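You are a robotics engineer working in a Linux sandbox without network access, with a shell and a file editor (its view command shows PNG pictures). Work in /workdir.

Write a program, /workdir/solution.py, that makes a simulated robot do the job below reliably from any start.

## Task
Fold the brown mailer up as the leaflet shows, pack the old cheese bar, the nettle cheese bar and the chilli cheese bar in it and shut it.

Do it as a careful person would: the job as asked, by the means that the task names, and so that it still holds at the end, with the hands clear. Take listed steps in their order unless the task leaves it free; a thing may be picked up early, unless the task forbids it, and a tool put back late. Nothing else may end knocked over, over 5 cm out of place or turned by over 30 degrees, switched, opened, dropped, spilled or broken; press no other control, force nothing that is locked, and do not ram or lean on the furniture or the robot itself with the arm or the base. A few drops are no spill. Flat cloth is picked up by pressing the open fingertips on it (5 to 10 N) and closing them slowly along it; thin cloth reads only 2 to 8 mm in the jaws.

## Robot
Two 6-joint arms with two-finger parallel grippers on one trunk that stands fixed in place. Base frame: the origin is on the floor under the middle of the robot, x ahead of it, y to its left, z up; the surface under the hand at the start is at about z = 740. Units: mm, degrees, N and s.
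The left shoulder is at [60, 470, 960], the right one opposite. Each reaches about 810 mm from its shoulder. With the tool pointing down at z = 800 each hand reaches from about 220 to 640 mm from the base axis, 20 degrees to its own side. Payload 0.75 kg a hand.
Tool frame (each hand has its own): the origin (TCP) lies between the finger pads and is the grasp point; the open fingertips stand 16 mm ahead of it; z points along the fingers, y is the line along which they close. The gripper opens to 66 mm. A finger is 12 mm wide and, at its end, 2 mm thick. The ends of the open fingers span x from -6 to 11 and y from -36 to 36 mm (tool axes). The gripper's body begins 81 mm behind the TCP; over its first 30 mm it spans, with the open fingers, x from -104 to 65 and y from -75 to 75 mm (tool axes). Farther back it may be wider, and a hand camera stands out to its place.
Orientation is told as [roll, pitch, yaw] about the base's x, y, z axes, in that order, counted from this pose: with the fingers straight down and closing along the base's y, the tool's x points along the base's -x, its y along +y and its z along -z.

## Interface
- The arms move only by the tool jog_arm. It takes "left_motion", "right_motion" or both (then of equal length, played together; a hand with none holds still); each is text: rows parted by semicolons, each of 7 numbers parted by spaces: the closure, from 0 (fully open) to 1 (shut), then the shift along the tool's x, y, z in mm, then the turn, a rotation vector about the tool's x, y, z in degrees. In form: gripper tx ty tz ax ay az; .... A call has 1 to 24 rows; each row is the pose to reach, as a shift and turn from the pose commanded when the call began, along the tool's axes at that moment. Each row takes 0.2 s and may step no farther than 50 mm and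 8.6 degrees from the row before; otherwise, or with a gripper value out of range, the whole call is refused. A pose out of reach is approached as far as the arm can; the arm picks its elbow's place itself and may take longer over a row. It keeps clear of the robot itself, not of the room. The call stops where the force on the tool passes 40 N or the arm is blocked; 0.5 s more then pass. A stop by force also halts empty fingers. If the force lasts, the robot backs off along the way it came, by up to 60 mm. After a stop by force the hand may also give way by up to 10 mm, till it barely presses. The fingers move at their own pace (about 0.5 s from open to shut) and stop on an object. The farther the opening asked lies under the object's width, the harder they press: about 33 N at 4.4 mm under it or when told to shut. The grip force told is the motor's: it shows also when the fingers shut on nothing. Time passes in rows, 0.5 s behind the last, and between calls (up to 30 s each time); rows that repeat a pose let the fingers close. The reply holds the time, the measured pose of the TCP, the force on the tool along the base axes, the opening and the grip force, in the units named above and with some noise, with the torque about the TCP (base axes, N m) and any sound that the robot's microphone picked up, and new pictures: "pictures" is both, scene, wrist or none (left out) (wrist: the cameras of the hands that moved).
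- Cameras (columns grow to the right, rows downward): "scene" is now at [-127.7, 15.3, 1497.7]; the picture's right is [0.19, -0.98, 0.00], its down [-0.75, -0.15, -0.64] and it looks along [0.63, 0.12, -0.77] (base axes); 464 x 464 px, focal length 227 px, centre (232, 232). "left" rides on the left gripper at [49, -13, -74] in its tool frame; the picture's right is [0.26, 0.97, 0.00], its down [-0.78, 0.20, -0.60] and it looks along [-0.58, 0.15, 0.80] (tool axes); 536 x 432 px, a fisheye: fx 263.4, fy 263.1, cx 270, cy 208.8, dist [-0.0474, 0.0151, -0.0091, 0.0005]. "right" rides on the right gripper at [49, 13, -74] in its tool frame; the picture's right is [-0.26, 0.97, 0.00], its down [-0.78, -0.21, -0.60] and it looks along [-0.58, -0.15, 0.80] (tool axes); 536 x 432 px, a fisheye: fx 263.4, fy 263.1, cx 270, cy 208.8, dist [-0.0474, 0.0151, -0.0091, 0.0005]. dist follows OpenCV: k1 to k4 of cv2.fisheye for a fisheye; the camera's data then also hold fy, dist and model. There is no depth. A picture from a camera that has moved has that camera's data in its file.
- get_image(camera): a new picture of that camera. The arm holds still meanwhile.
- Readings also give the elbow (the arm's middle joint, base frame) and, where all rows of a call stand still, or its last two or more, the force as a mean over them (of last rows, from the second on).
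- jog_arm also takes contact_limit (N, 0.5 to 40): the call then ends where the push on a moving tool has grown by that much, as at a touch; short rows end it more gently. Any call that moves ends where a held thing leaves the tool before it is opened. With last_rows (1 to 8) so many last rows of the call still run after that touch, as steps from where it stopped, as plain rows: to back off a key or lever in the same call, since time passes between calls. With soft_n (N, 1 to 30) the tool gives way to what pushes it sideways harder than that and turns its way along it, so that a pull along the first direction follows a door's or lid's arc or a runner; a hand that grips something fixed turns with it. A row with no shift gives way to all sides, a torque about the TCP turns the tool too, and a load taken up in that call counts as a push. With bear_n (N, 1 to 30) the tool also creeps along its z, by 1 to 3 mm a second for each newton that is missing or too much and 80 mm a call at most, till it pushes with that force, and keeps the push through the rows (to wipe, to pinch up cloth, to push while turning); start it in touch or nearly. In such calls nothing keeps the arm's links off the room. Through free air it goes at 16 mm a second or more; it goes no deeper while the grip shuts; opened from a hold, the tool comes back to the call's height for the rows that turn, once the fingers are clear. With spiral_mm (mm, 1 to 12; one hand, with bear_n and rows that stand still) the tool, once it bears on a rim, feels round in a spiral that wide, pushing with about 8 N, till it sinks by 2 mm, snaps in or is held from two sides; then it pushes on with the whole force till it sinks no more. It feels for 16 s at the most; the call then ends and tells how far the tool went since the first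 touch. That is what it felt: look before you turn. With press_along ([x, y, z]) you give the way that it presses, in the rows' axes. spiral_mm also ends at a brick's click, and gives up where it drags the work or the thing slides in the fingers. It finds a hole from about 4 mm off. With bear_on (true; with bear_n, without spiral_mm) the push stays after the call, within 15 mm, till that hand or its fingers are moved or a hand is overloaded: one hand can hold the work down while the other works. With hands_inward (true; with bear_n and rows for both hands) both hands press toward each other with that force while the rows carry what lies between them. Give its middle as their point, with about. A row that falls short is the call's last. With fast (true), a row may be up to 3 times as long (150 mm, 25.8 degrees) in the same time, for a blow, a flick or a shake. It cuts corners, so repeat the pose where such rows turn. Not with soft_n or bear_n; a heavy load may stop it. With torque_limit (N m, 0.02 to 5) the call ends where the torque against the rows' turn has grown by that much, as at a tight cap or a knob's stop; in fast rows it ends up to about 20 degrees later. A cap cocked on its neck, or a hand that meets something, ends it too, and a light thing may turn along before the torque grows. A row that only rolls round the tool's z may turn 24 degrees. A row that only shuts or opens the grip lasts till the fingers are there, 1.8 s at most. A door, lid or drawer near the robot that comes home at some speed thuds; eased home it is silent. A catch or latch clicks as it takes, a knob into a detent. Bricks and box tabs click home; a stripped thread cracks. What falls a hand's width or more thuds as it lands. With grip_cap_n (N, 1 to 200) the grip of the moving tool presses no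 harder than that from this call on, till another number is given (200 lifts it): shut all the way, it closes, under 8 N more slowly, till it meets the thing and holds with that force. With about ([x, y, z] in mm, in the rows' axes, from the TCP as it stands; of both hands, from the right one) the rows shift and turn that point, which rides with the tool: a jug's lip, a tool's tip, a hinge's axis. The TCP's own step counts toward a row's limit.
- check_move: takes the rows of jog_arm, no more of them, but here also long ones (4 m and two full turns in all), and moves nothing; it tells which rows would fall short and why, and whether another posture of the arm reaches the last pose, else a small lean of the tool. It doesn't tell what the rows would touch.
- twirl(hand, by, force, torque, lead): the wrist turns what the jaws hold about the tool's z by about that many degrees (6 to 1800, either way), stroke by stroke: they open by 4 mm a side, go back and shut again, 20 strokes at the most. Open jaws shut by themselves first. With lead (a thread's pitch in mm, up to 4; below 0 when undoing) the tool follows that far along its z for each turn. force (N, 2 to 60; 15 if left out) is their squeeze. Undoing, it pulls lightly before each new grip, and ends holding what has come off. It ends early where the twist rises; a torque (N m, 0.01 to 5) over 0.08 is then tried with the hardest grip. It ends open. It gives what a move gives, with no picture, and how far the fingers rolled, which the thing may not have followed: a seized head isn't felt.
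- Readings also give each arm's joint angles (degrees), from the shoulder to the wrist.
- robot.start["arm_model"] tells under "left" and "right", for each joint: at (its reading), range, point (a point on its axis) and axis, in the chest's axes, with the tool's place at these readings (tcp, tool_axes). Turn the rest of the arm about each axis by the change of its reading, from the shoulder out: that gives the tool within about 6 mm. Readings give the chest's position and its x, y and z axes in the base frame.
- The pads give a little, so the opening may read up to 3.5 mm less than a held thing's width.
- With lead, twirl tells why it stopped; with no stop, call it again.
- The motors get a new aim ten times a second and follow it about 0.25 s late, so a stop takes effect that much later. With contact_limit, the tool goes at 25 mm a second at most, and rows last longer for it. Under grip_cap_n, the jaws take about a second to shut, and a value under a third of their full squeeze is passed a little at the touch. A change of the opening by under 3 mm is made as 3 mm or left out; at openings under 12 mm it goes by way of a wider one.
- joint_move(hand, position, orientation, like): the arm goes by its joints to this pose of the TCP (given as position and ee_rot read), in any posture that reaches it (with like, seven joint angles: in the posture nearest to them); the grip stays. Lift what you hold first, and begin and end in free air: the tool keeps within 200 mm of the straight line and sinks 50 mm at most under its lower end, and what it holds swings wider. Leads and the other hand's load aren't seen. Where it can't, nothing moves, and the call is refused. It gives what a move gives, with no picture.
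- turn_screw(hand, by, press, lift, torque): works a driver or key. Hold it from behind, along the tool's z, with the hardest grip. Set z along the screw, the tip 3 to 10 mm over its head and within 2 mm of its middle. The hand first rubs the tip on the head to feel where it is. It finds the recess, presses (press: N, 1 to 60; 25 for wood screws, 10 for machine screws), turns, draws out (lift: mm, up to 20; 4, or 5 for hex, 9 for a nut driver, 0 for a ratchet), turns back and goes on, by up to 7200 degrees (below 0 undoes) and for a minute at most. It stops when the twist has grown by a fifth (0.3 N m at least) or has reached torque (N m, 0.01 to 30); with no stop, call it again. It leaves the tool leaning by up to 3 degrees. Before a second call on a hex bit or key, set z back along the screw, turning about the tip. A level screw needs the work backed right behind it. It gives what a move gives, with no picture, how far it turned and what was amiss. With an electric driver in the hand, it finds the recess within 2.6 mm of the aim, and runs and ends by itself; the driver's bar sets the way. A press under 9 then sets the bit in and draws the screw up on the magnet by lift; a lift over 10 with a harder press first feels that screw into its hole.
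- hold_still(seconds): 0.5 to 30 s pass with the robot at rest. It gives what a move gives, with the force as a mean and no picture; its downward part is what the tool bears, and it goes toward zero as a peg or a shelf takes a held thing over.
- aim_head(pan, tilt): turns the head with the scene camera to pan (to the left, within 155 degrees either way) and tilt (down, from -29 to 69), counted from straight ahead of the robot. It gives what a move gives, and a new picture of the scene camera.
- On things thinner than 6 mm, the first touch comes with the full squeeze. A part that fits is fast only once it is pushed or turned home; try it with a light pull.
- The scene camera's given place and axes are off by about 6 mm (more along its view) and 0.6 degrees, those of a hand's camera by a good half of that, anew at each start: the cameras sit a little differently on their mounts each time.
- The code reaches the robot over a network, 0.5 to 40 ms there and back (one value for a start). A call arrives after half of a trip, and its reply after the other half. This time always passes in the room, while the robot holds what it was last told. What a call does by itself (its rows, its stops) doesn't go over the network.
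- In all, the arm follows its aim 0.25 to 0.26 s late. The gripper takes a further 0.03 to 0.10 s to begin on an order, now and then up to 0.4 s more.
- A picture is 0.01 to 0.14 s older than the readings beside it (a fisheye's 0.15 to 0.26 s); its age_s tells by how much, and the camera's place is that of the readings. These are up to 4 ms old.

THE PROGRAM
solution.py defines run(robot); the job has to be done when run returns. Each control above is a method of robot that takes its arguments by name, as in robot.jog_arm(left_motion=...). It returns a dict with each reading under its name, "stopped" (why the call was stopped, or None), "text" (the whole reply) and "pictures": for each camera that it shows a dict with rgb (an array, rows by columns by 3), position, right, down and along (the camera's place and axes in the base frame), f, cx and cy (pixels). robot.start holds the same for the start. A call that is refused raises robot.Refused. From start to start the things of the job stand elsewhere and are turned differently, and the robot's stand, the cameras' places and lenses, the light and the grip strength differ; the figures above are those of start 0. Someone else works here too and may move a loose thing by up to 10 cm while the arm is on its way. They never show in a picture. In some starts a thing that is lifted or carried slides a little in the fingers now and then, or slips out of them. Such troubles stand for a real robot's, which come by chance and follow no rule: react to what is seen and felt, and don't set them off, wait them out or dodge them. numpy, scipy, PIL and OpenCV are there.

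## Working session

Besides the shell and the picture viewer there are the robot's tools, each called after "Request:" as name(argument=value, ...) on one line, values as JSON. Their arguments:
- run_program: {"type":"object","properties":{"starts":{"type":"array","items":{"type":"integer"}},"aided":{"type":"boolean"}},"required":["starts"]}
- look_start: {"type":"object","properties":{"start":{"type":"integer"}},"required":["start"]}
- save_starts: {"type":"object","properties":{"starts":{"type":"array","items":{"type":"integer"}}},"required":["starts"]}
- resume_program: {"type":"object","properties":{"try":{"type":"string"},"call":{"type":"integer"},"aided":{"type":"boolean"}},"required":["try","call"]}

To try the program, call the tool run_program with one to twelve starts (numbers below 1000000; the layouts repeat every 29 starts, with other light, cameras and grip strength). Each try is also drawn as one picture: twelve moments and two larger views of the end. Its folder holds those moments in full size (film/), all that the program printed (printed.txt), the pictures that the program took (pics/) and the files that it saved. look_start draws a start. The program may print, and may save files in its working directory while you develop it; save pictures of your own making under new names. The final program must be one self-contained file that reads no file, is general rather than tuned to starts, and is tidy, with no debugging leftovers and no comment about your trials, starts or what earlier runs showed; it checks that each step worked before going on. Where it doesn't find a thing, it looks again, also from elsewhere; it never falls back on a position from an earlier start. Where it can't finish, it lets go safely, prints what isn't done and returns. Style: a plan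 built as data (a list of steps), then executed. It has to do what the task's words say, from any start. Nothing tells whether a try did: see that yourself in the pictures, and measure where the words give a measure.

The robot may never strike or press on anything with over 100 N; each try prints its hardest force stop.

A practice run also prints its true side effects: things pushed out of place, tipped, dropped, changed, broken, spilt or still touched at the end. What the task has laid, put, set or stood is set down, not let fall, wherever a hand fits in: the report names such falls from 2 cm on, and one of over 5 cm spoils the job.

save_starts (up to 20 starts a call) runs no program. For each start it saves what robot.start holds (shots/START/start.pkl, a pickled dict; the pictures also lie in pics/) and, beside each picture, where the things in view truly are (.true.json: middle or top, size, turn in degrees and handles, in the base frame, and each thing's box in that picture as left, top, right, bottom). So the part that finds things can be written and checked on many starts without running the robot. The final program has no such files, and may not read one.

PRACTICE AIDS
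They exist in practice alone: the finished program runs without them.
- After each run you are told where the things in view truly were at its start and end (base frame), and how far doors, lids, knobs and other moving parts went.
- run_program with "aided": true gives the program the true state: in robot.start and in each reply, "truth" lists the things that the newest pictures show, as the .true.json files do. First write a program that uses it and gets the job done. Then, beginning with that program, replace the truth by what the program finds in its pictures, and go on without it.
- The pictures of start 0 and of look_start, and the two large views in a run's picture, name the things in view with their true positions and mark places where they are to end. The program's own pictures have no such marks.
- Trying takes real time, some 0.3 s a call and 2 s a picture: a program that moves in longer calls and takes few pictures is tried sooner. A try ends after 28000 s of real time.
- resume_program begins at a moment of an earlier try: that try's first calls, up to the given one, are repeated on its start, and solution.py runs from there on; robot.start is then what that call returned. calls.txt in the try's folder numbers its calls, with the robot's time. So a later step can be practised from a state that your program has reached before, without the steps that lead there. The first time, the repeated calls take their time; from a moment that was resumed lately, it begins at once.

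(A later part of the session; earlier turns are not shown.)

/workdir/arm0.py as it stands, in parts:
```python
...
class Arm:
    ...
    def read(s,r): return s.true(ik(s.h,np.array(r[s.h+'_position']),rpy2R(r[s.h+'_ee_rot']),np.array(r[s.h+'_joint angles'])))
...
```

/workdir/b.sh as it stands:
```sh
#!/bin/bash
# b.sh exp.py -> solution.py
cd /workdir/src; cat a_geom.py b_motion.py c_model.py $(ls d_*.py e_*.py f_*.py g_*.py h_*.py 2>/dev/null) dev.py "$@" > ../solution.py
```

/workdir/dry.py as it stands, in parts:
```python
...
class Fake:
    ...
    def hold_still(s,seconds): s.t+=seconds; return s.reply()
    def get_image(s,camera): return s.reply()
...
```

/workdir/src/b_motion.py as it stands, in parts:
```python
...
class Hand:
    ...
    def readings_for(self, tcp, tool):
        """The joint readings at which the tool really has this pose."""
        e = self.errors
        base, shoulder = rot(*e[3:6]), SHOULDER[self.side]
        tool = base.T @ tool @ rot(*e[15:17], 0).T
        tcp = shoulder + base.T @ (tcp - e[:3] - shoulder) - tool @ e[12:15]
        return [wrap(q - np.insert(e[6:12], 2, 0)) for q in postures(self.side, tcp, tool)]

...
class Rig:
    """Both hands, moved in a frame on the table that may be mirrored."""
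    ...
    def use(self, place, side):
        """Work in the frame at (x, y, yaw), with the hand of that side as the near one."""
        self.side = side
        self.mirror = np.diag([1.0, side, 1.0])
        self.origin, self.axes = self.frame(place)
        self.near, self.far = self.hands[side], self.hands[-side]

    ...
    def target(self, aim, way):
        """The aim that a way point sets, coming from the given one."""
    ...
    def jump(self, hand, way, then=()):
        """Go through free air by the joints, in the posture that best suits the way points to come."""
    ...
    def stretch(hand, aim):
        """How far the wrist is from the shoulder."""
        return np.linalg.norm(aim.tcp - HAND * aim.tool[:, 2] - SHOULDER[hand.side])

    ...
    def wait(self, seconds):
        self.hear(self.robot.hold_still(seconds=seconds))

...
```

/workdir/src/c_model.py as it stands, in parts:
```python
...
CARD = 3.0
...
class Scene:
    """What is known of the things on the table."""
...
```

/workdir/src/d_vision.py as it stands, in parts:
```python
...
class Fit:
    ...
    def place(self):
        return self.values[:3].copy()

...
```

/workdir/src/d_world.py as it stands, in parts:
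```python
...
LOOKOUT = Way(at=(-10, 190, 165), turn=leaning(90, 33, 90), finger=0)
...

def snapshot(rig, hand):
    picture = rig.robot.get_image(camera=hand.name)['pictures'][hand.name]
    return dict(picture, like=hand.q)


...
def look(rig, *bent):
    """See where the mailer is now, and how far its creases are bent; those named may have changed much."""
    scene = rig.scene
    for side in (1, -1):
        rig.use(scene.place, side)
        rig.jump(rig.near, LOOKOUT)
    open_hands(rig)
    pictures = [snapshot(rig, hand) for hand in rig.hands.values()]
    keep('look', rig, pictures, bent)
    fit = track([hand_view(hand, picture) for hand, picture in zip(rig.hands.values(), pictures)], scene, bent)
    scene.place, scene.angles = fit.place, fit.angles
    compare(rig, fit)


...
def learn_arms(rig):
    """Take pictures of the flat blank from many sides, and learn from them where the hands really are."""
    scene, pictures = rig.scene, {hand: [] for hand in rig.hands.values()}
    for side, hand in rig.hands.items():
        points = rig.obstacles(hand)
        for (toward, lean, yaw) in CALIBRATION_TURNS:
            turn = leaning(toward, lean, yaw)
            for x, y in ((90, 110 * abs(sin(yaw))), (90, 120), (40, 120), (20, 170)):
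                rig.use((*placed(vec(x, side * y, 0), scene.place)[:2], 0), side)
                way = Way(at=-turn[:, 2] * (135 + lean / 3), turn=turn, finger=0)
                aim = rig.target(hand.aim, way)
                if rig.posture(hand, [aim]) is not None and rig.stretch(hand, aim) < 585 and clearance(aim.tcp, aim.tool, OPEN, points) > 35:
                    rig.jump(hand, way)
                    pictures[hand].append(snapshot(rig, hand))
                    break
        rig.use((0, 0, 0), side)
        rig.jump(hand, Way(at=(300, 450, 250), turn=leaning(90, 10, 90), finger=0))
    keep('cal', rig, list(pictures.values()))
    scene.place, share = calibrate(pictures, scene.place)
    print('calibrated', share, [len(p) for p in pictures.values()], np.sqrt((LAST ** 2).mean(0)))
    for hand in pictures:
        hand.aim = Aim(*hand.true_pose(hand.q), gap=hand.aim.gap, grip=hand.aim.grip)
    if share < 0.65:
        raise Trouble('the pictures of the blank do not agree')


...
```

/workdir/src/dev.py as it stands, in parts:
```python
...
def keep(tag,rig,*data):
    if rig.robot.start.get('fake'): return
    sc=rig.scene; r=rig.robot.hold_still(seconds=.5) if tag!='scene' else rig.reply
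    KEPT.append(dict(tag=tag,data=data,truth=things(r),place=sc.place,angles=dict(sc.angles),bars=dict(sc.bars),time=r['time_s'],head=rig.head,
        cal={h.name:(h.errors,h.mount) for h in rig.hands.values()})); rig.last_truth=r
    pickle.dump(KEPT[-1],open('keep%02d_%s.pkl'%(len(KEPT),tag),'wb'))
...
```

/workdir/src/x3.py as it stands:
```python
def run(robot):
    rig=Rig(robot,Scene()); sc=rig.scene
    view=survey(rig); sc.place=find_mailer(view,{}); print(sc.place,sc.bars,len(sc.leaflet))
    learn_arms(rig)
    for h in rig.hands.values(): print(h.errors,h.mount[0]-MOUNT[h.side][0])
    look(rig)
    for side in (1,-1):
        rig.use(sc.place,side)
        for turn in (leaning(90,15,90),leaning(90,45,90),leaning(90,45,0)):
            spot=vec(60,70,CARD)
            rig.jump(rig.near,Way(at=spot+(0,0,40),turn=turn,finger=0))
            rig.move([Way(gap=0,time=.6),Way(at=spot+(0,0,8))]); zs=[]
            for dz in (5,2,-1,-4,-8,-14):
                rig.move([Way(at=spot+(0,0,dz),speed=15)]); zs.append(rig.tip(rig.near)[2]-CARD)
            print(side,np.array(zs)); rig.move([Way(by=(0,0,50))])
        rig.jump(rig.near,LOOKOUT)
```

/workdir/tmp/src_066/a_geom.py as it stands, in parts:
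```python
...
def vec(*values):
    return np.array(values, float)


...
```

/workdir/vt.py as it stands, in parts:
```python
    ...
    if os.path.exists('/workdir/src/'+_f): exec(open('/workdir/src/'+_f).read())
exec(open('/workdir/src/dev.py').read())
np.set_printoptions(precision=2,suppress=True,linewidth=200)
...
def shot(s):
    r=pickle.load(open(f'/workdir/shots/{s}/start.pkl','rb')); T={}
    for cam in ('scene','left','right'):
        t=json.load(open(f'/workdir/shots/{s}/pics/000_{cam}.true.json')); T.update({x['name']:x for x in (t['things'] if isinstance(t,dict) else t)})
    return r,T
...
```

View /workdir/tmp/a.png

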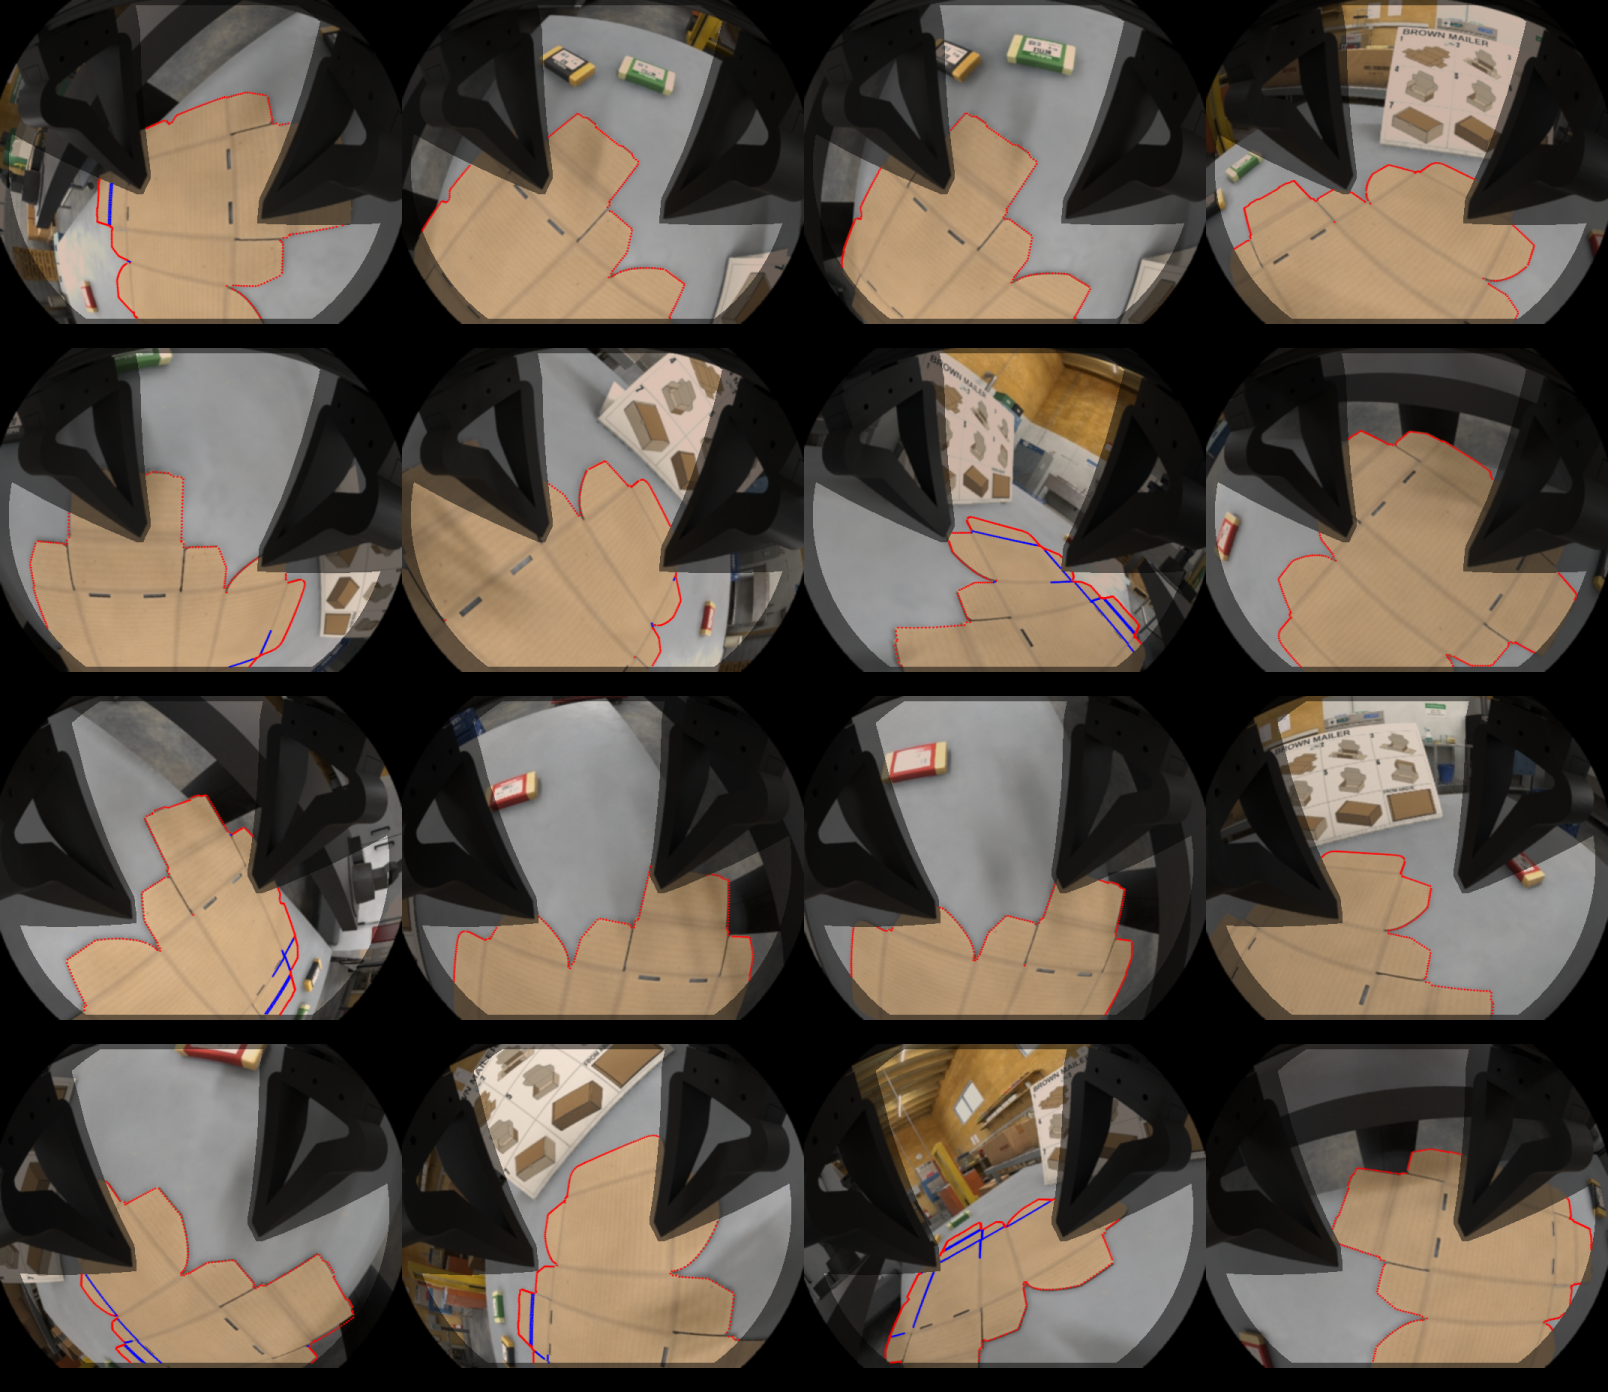

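```bash
cd /workdir; python3 - <<'E'
s=open('src/d_world.py').read()
s=s.replace('''def snapshot(rig, hand):
''','''def snapshot(rig, hand):
    """A picture of a hand's camera, taken when the arm has come to rest."""
    rig.wait(0.6)
''')
open('src/d_world.py','w').write(s)
E
./b.sh x3.py
```

```text
(no output)
```

Request:
run_program(starts=[7], aided=true)

```text
start 7: the program crashed; ended at 86 s after 77 calls; force stops 0; side effects: none; picture: runs/068_start7/film.png
truly, at the start (base frame, mm): brown mailer middle [374.0, 99.0, 741.0], turned -116.0 degrees; old cheese bar middle [374.0, 410.0, 749.0], turned 154.0 degrees; brown mailer inside top [378.0, 97.0, 743.0], turned -116.0 degrees; nettle cheese bar middle [506.0, 431.0, 749.0], turned 176.0 degrees; chilli cheese bar middle [487.0, -292.0, 749.0], turned 177.0 degrees; brown mailer right outer wall middle [316.0, -20.0, 741.0], turned to -0.0 degrees (shut 90.0, open 0.0); brown mailer right back ear middle [397.0, -52.0, 741.0], turned to 0.0 degrees (shut 90.0, open 0.0); brown mailer right wall top middle [302.0, -50.0, 741.0], turned to 0.0 degrees (shut 90.0, open 0.0); brown mailer right inner wall middle [287.0, -79.0, 741.0], turned to 0.0 degrees (shut 90.0, open 0.0); brown mailer left inner wall middle [461.0, 277.0, 741.0], turned to 0.0 degrees (shut 90.0, open 0.0); brown mailer right front ear middle [241.0, 24.0, 741.0], turned to -0.0 degrees (shut 90.0, open 0.0); brown mailer back wall middle [454.0, 60.0, 741.0], turned to -0.0 degrees (shut 90.0, open 0.0); brown mailer right lid wing middle [483.0, -80.0, 741.0], turned to 0.0 degrees (shut 90.0, open 0.0); brown mailer left wall top middle [447.0, 248.0, 741.0], turned to 0.0 degrees (shut 90.0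, open 0.0); brown mailer left outer wall middle [432.0, 219.0, 741.0], turned to -0.0 degrees (shut 90.0, open 0.0); brown mailer front wall middle [295.0, 138.0, 741.0], turned to 0.0 degrees (shut 90.0, open 0.0)
truly, at the end (base frame, mm): brown mailer middle [374.0, 99.0, 741.0], turned -116.0 degrees; old cheese bar middle [374.0, 410.0, 749.0], turned 154.0 degrees; brown mailer inside top [378.0, 97.0, 743.0], turned -116.0 degrees; nettle cheese bar middle [506.0, 431.0, 749.0], turned 176.0 degrees; chilli cheese bar middle [487.0, -292.0, 749.0], turned 177.0 degrees; brown mailer left inner wall middle [461.0, 277.0, 741.0], turned to 0.0 degrees (shut 90.0, open 0.0); brown mailer left wall top middle [447.0, 248.0, 741.0], turned to 0.0 degrees (shut 90.0, open 0.0); brown mailer left outer wall middle [432.0, 219.0, 741.0], turned to -0.0 degrees (shut 90.0, open 0.0); brown mailer left front ear middle [351.0, 251.0, 741.0], turned to -0.0 degrees (shut 90.0, open 0.0); brown mailer left back ear middle [508.0, 174.0, 741.0], turned to 0.0 degrees (shut 90.0, open 0.0); brown mailer left lid wing middle [583.0, 124.0, 741.0], turned to 0.0 degrees (shut 90.0, open 0.0); brown mailer front wall middle [295.0, 138.0, 741.0], turned to 0.0 degrees (shut 90.0, open 0.0); brown mailer back wall middle [454.0, 60.0, 741.0], turned to -0.0 degrees (shut 90.0, open 0.0); brown mailer lid middle [532.0, 22.0, 741.0], turned to -0.0 degrees (shut 90.0, open 0.0); brown mailer right outer wall middle [316.0, -20.0, 741.0], turned to -0.0 degrees (shut 90.0, open 0.0); brown mailer right front ear middle [241.0, 24.0, 741.0], turned to -0.0 degrees (shut 90.0, open 0.0)
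truly, parts that move: brown mailer right outer wall turns from 90 (shut) to 0 (open) degrees: -0 at the start, -0 to -0 on the way, -0 at the end; brown mailer right back ear turns from 90 (shut) to 0 (open) degrees: 0 at the start, 0 to 0 on the way, 0 at the end; brown mailer right wall top turns from 90 (shut) to 0 (open) degrees: 0 at the start, 0 to 0 on the way, 0 at the end; brown mailer right inner wall turns from 90 (shut) to 0 (open) degrees: 0 at the start, 0 to 0 on the way, 0 at the end; brown mailer left inner wall turns from 90 (shut) to 0 (open) degrees: 0 at the start, 0 to 0 on the way, 0 at the end; brown mailer right front ear turns from 90 (shut) to 0 (open) degrees: -0 at the start, -0 to -0 on the way, -0 at the end; brown mailer back wall turns from 90 (shut) to 0 (open) degrees: -0 at the start, -0 to -0 on the way, -0 at the end; brown mailer right lid wing turns from 90 (shut) to 0 (open) degrees: 0 at the start, 0 to 0 on the way, 0 at the end
[379.4  98.7 -26. ] {'old': array([376.4, 408.5, 150. ]), 'nettle': array([514., 433.,   0.]), 'chilli': array([ 493., -293.,    0.])} 903
calibrated 1.0 [8, 8] [0.6 0.6 0.7 0.9 0.7 0.8]
[-0.1  0.4  2.5  0.  -0.1 -0.3  0.5  0.8 -0.4 -2.1  0.5  0.1 -0.8  0.2 -1.1 -0.1  0.3] [ 2.6  0.9 -1.7]
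[ 0.2 -0.4 -3.   0.2  0.7  0.   0.1 -0.4 -0.1 -1.5  1.7 -1.6 -0.7  0.4  0.1  0.  -0.2] [-0.6 -3.4  1.3]
Traceback (most recent call last):
  File "solution.py", line 1521, in run
    look(rig)
    ~~~~^^^^^
  File "solution.py", line 984, in look
    rig.jump(rig.near, LOOKOUT)
    ~~~~~~~~^^^^^^^^^^^^^^^^^^^
  File "solution.py", line 381, in jump
    raise Trouble(f'the {hand.name} hand cannot reach')
<run_path>.Trouble: the right hand cannot reach
```

```bash
cd /workdir; cat > tmp/t8.py <<'E'
exec(open('/workdir/vt.py').read())
r,T=shot(7); rig=Rig(type('R',(),{'start':r}),Scene())
for P in ((374,99,-26),(374,99,0),(289,158,0),(300,70,8),(380,10,0),(380,10,-6),(360,30,-6),(274,-137,0)):
  for side in (1,-1):
    rig.use(P,side); a=rig.target(rig.near.aim,LOOKOUT); print(P,side,[np.round(q).astype(int).tolist() for q in rig.near.readings_for(a.tcp,a.tool)],round(rig.stretch(rig.near,a)))
E
python3 tmp/t8.py
```

```text
(374, 99, -26) 1 [[11, 24, 0, 91, 33, 77, 64], [11, 24, 0, 91, -147, -77, -116]] 467
(374, 99, -26) -1 [[60, 6, 0, 118, 4, 23, 173], [60, 6, 0, 118, -176, -23, -7]] 360
(374, 99, 0) 1 [[11, 1, 0, 125, 41, 54, 77], [11, 1, 0, 125, -139, -54, -103]] 334
(374, 99, 0) -1 [[41, 16, 0, 104, 37, 43, 107], [41, 16, 0, 104, -143, -43, -73]] 417
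(289, 158, 0) 1 [[0, -15, 0, 142, 40, 59, 67], [0, -15, 0, 142, -140, -59, -113]] 251
(289, 158, 0) -1 [[56, 14, 0, 108, 32, 35, 123], [56, 14, 0, 108, -148, -35, -57]] 404
(300, 70, 8) 1 [[27, -17, 0, 144, 43, 41, 94], [27, -17, 0, 144, -137, -41, -86]] 243
(300, 70, 8) -1 [[40, 9, 0, 114, 40, 45, 96], [40, 9, 0, 114, -140, -45, -84]] 378
(380, 10, 0) 1 [[26, 7, 0, 117, 41, 48, 90], [26, 7, 0, 117, -139, -48, -90]] 365
(380, 10, 0) -1 [[29, 8, 0, 115, 41, 47, 93], [29, 8, 0, 115, -139, -47, -87]] 374
(380, 10, -6) 1 [[24, 12, 0, 110, 40, 54, 85], [24, 12, 0, 110, -140, -54, -95]] 394
(380, 10, -6) -1 [[32, 4, 0, 121, 41, 41, 100], [32, 4, 0, 121, -139, -41, -80]] 349
(360, 30, -6) 1 [[22, 7, 0, 116, 40, 53, 82], [22, 7, 0, 116, -140, -53, -98]] 369
(360, 30, -6) -1 [[37, 3, 0, 122, 40, 38, 104], [37, 3, 0, 122, -140, -38, -76]] 344
(274, -137, 0) 1 [[56, 9, 0, 114, 33, 33, 121], [56, 9, 0, 114, -147, -33, -59]] 380
(274, -137, 0) -1 [[6, -18, 0, 145, 41, 56, 72], [6, -18, 0, 145, -139, -56, -108]] 239
```

```bash
cd /workdir; python3 - <<'E'
s=open('src/d_world.py').read()
s=s.replace('''        rig.use(scene.place, side)
        rig.jump(rig.near, LOOKOUT)
    open_hands''','''        rig.use((*scene.place[:2], np.clip(scene.place[2], -8, 8)), side)
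        rig.jump(rig.near, LOOKOUT)
    open_hands''')
s=s.replace('''def snapshot(rig, hand):
    """A picture of a hand's camera, taken when the arm has come to rest."""
    rig.wait(0.6)
    picture = rig.robot.get_image(camera=hand.name)['pictures'][hand.name]
    return dict(picture, like=hand.q)
''','''def snapshots(rig, *hands):
    """Pictures of the hands' cameras, taken when the arms have come to rest."""
    rig.wait(0.6)
    return [dict(rig.robot.get_image(camera=hand.name)['pictures'][hand.name], like=hand.q) for hand in hands]
''').replace("[snapshot(rig, hand) for hand in rig.hands.values()]","snapshots(rig, *rig.hands.values())").replace("pictures[hand].append(snapshot(rig, hand))","pictures[hand] += snapshots(rig, hand)")
open('src/d_world.py','w').write(s)
s=open('src/dev.py').read()
s=s.replace("r=rig.robot.hold_still(seconds=.5) if tag!='scene' else rig.reply","r=rig.robot.hold_still(seconds=.5) if tag=='look' else rig.reply")
open('src/dev.py','w').write(s)
s=open('src/x3.py').read()
s=s.replace("rig.use(sc.place,side)","rig.use((*sc.place[:2],0),side)").replace("spot=vec(60,70,CARD)","spot=vec(20,40,CARD)")
open('src/x3.py','w').write(s)
E
./b.sh x3.py
```

```text
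(no output)
```

Request:
run_program(starts=[12], aided=true)

```text
start 12: the program crashed; ended at 70 s after 67 calls; force stops 0; side effects: none; picture: runs/069_start12/film.png
truly, at the start (base frame, mm): brown mailer middle [259.0, -102.0, 741.0], turned -96.0 degrees; old cheese bar middle [441.0, 177.0, 749.0], turned -132.0 degrees; brown mailer inside top [263.0, -102.0, 743.0], turned -96.0 degrees; nettle cheese bar middle [337.0, 247.0, 749.0], turned 65.0 degrees; chilli cheese bar middle [308.0, -491.0, 749.0], turned -114.0 degrees; brown mailer left back ear middle [360.0, 14.0, 741.0], turned to 0.0 degrees (shut 90.0, open 0.0); brown mailer left wall top middle [278.0, 63.0, 741.0], turned to 0.0 degrees (shut 90.0, open 0.0); brown mailer left inner wall middle [281.0, 95.0, 741.0], turned to 0.0 degrees (shut 90.0, open 0.0); brown mailer left outer wall middle [274.0, 30.0, 741.0], turned to -0.0 degrees (shut 90.0, open 0.0); brown mailer left lid wing middle [447.0, -9.0, 741.0], turned to 0.0 degrees (shut 90.0, open 0.0); brown mailer left front ear middle [187.0, 33.0, 741.0], turned to -0.0 degrees (shut 90.0, open 0.0); brown mailer back wall middle [347.0, -112.0, 741.0], turned to -0.0 degrees (shut 90.0, open 0.0); brown mailer right back ear middle [332.0, -237.0, 741.0], turned to 0.0 degrees (shut 90.0, open 0.0); brown mailer right lid wing middle [422.0, -235.0, 741.0], turned to 0.0 degrees (shut 90.0, open 0.0); brown mailer lid middle [433.0, -122.0, 741.0], turned to -0.0 degrees (shut 90.0, open 0.0); brown mailer right outer wall middle [244.0, -234.0, 741.0], turned to -0.0 degrees (shut 90.0, open 0.0)
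truly, at the end (base frame, mm): brown mailer middle [259.0, -102.0, 741.0], turned -96.0 degrees; old cheese bar middle [441.0, 177.0, 749.0], turned -132.0 degrees; brown mailer inside top [263.0, -102.0, 743.0], turned -96.0 degrees; nettle cheese bar middle [337.0, 247.0, 749.0], turned 65.0 degrees; chilli cheese bar middle [308.0, -491.0, 749.0], turned -114.0 degrees; brown mailer right inner wall middle [237.0, -299.0, 741.0], turned to 0.0 degrees (shut 90.0, open 0.0); brown mailer right wall top middle [240.0, -267.0, 741.0], turned to 0.0 degrees (shut 90.0, open 0.0); brown mailer right back ear middle [332.0, -237.0, 741.0], turned to 0.0 degrees (shut 90.0, open 0.0); brown mailer right outer wall middle [244.0, -234.0, 741.0], turned to -0.0 degrees (shut 90.0, open 0.0); brown mailer right lid wing middle [422.0, -235.0, 741.0], turned to 0.0 degrees (shut 90.0, open 0.0); brown mailer right front ear middle [158.0, -217.0, 741.0], turned to -0.0 degrees (shut 90.0, open 0.0); brown mailer back wall middle [347.0, -112.0, 741.0], turned to -0.0 degrees (shut 90.0, open 0.0); brown mailer lid middle [433.0, -122.0, 741.0], turned to -0.0 degrees (shut 90.0, open 0.0); brown mailer left inner wall middle [281.0, 95.0, 741.0], turned to 0.0 degrees (shut 90.0, open 0.0)
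truly, parts that move: brown mailer left back ear turns from 90 (shut) to 0 (open) degrees: 0 at the start, 0 to 0 on the way, 0 at the end; brown mailer left wall top turns from 90 (shut) to 0 (open) degrees: 0 at the start, 0 to 0 on the way, 0 at the end; brown mailer left inner wall turns from 90 (shut) to 0 (open) degrees: 0 at the start, 0 to 0 on the way, 0 at the end; brown mailer left outer wall turns from 90 (shut) to 0 (open) degrees: -0 at the start, -0 to -0 on the way, -0 at the end; brown mailer left lid wing turns from 90 (shut) to 0 (open) degrees: 0 at the start, 0 to 0 on the way, 0 at the end; brown mailer left front ear turns from 90 (shut) to 0 (open) degrees: -0 at the start, -0 to -0 on the way, -0 at the end; brown mailer back wall turns from 90 (shut) to 0 (open) degrees: -0 at the start, -0 to -0 on the way, -0 at the end; brown mailer right back ear turns from 90 (shut) to 0 (open) degrees: 0 at the start, 0 to 0 on the way, 0 at the end
[ 388.3 -156.6  124. ] {'old': array([426.7, 173.2,  45. ]), 'nettle': array([328.3, 241.2,  60. ]), 'chilli': array([ 290.4, -502.5,   60. ])} 672
Traceback (most recent call last):
  File "solution.py", line 1518, in run
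    learn_arms(rig)
    ~~~~~~~~~~^^^^^
  File "solution.py", line 1023, in learn_arms
    print('calibrated', share, [len(p) for p in pictures.values()], np.sqrt((LAST ** 2).mean(0)))
                                                                             ^^^^
NameError: name 'LAST' is not defined
```

```bash
cd /workdir && ls && wc -l src/* && cat b.sh && cat src/a_geom.py
```

```text
arm0.py
b.sh
build.sh
caldata.py
clr.py
dry.py
e1.py
kin.py
mont.py
pics
runs
shots
showlog.py
solution.py
src
start0
t1.py
t_cal.py
t_cal2.py
t_cal3.py
t_fing.py
t_k.py
t_k2.py
t_k3.py
t_lay.py
t_outline.py
t_tips.py
t_track.py
tmp
vfit.py
vis.py
vt.py
  137 src/a_geom.py
  334 src/b_motion.py
  114 src/c_model.py
  342 src/d_vision.py
  136 src/d_world.py
   70 src/dev.py
  221 src/e_fold.py
   65 src/f_pack.py
   95 src/g_close.py
    8 src/x1.py
   10 src/x2.py
   16 src/x3.py
 1548 total
#!/bin/bash
# b.sh exp.py -> solution.py
cd /workdir/src; cat a_geom.py b_motion.py c_model.py $(ls d_*.py e_*.py f_*.py g_*.py h_*.py 2>/dev/null) dev.py "$@" > ../solution.py
"""Fold a flat mailer blank into a box, pack three cheese bars in it and shut it.

Units are mm, degrees, N and s.  The mailer's frame has its origin on the table under the middle of
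the floor panel, X toward the lid and Y to the left.  Steps are written for the left hand ("near")
working on the left side with the right hand ("far") helping, and are mirrored for the other side.
"""
import itertools
import re
from dataclasses import dataclass, field

import cv2
import numpy as np
from scipy.ndimage import map_coordinates
from scipy.optimize import least_squares
from scipy.spatial.transform import Rotation


class Trouble(Exception):
    """A step did not go as it should."""


# ---------------------------------------------------------------- geometry

def vec(*values):
    return np.array(values, float)


def unit(v):
    return np.asarray(v, float) / np.linalg.norm(v)


def cos(angle):
    return np.cos(np.radians(angle))


def sin(angle):
    return np.sin(np.radians(angle))


def wrap(angle, period=360):
    return (angle + period / 2) % period - period / 2


def rot(x, y, z):
    """The matrix of a rotation vector."""
    return cv2.Rodrigues(np.radians(vec(x, y, z)))[0]


def rotvec(matrix):
    return Rotation.from_matrix(matrix).as_rotvec(degrees=True)


def halfway(a, b):
    """The pose midway between two poses."""
    return (a[0] + b[0]) / 2, a[1] @ rot(*rotvec(a[1].T @ b[1]) / 2)


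def aimed(z, x):
    """Tool axes with the fingers along z and the tool's x as near to x as it can be."""
    z = unit(z)
    x = unit(x - z * np.dot(x, z))
    return np.column_stack([x, np.cross(z, x), z])


DOWN = np.diag([-1.0, 1.0, -1.0])


def leaning(toward, by, yaw=0):
    """Tool axes: pointing down and yawed, then with the wrist leant toward an azimuth."""
    return rot(-by * sin(toward), by * cos(toward), 0) @ rot(0, 0, yaw) @ DOWN


# ---------------------------------------------------------------- arm kinematics

SHOULDER = {1: vec(60, 470, 960), -1: vec(60, -470, 960)}
UPPER_ARM, FOREARM, HAND, ELBOW_BEND = 305.85, 300.0, 199.7, 11.227
JOINT_LOW = vec(-175, -104, -1, 2, -175, -105, -175)
JOINT_HIGH = vec(175, 70, 1, 178, 175, 126, 175)
JOINT_STIFFNESS = vec(70, 255, np.inf, 235, 85, 88, 12)     # N m per radian
JOINT_PLAY = vec(0.14, 0.63, 0, 0.45, 0.3, 0.3, 0.2)        # how far friction holds a joint back


def chain(side, q):
    """The TCP, the tool's axes, and each joint's axis and a point on it."""
    turret = rot(0, 0, -side * q[0])
    elbow = SHOULDER[side] + UPPER_ARM * (turret @ rot(0, q[1] + ELBOW_BEND, 0))[:, 2]
    forearm = turret @ rot(0, q[1] + q[3], 0)
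    wrist = elbow + FOREARM * forearm[:, 2]
    rolled = forearm @ rot(0, 0, -side * q[4])
    tool = rolled @ rot(0, q[5], 0) @ rot(0, 0, -side * q[6])
    axes = np.array([-side * turret[:, 2], turret[:, 1], np.zeros(3), turret[:, 1],
                     -side * forearm[:, 2], rolled[:, 1], -side * tool[:, 2]])
    points = np.array([SHOULDER[side]] * 3 + [elbow] + [wrist] * 3)
    return wrist + HAND * tool[:, 2], tool, axes, points


def postures(side, tcp, tool):
    """Both sets of joint angles for a pose (wrist bent either way); none if it is out of reach."""
    span = tcp - HAND * tool[:, 2] - SHOULDER[side]
    length = np.linalg.norm(span)
    if length > UPPER_ARM + FOREARM - 0.5:
        return []
    turret = np.degrees(np.arctan2(span[1], span[0]))
    elbow = np.degrees(np.arccos((length ** 2 - UPPER_ARM ** 2 - FOREARM ** 2) / (2 * UPPER_ARM * FOREARM)))
    lift = np.degrees(np.arctan2(np.hypot(*span[:2]), span[2])
                      - np.arccos((UPPER_ARM ** 2 + length ** 2 - FOREARM ** 2) / (2 * UPPER_ARM * length)))
    forearm = rot(0, 0, turret) @ rot(0, lift + elbow, 0)
    a, b, c = Rotation.from_matrix(forearm.T @ tool).as_euler('ZYZ', degrees=True)
    arm = [-side * turret, lift - ELBOW_BEND, 0, elbow + ELBOW_BEND]
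    return [vec(*arm, -side * a, b, -side * c), vec(*arm, wrap(180 - side * a), -b, wrap(180 - side * c))]


def nearest(options, q):
    return min(options, key=lambda option: np.abs(wrap(option - q)).sum())


def room(q):
    """How far the joints stay from their limits."""
    return np.delete(np.minimum(q - JOINT_LOW, JOINT_HIGH - q), 2).min()


def deflection(side, q, tip, push):
    """How far the joints give under the arm's weight and while the fingertip pushes with a force."""
    tcp, tool, axes, points = chain(side, q)
    drop = np.cross(axes, tcp - points)[:, 2] / 1000
    weight = vec(0, 0.15, 0, 0.35, 0, 0, 0) - vec(0, 1.9, 0, 0, 3.5, 1.3, 0) * drop
    torque = np.cross(axes, tcp + tool @ tip - points) @ push / 1000
    return weight - np.degrees(torque / JOINT_STIFFNESS)


def compliance(side, q):
    """How far the fingertips give for each newton along each axis."""
    tcp, tool, axes, points = chain(side, q)
    levers = np.cross(axes, tcp + 16 * tool[:, 2] - points)
    return levers.T @ (levers / JOINT_STIFFNESS[:, None]) / 1000
```

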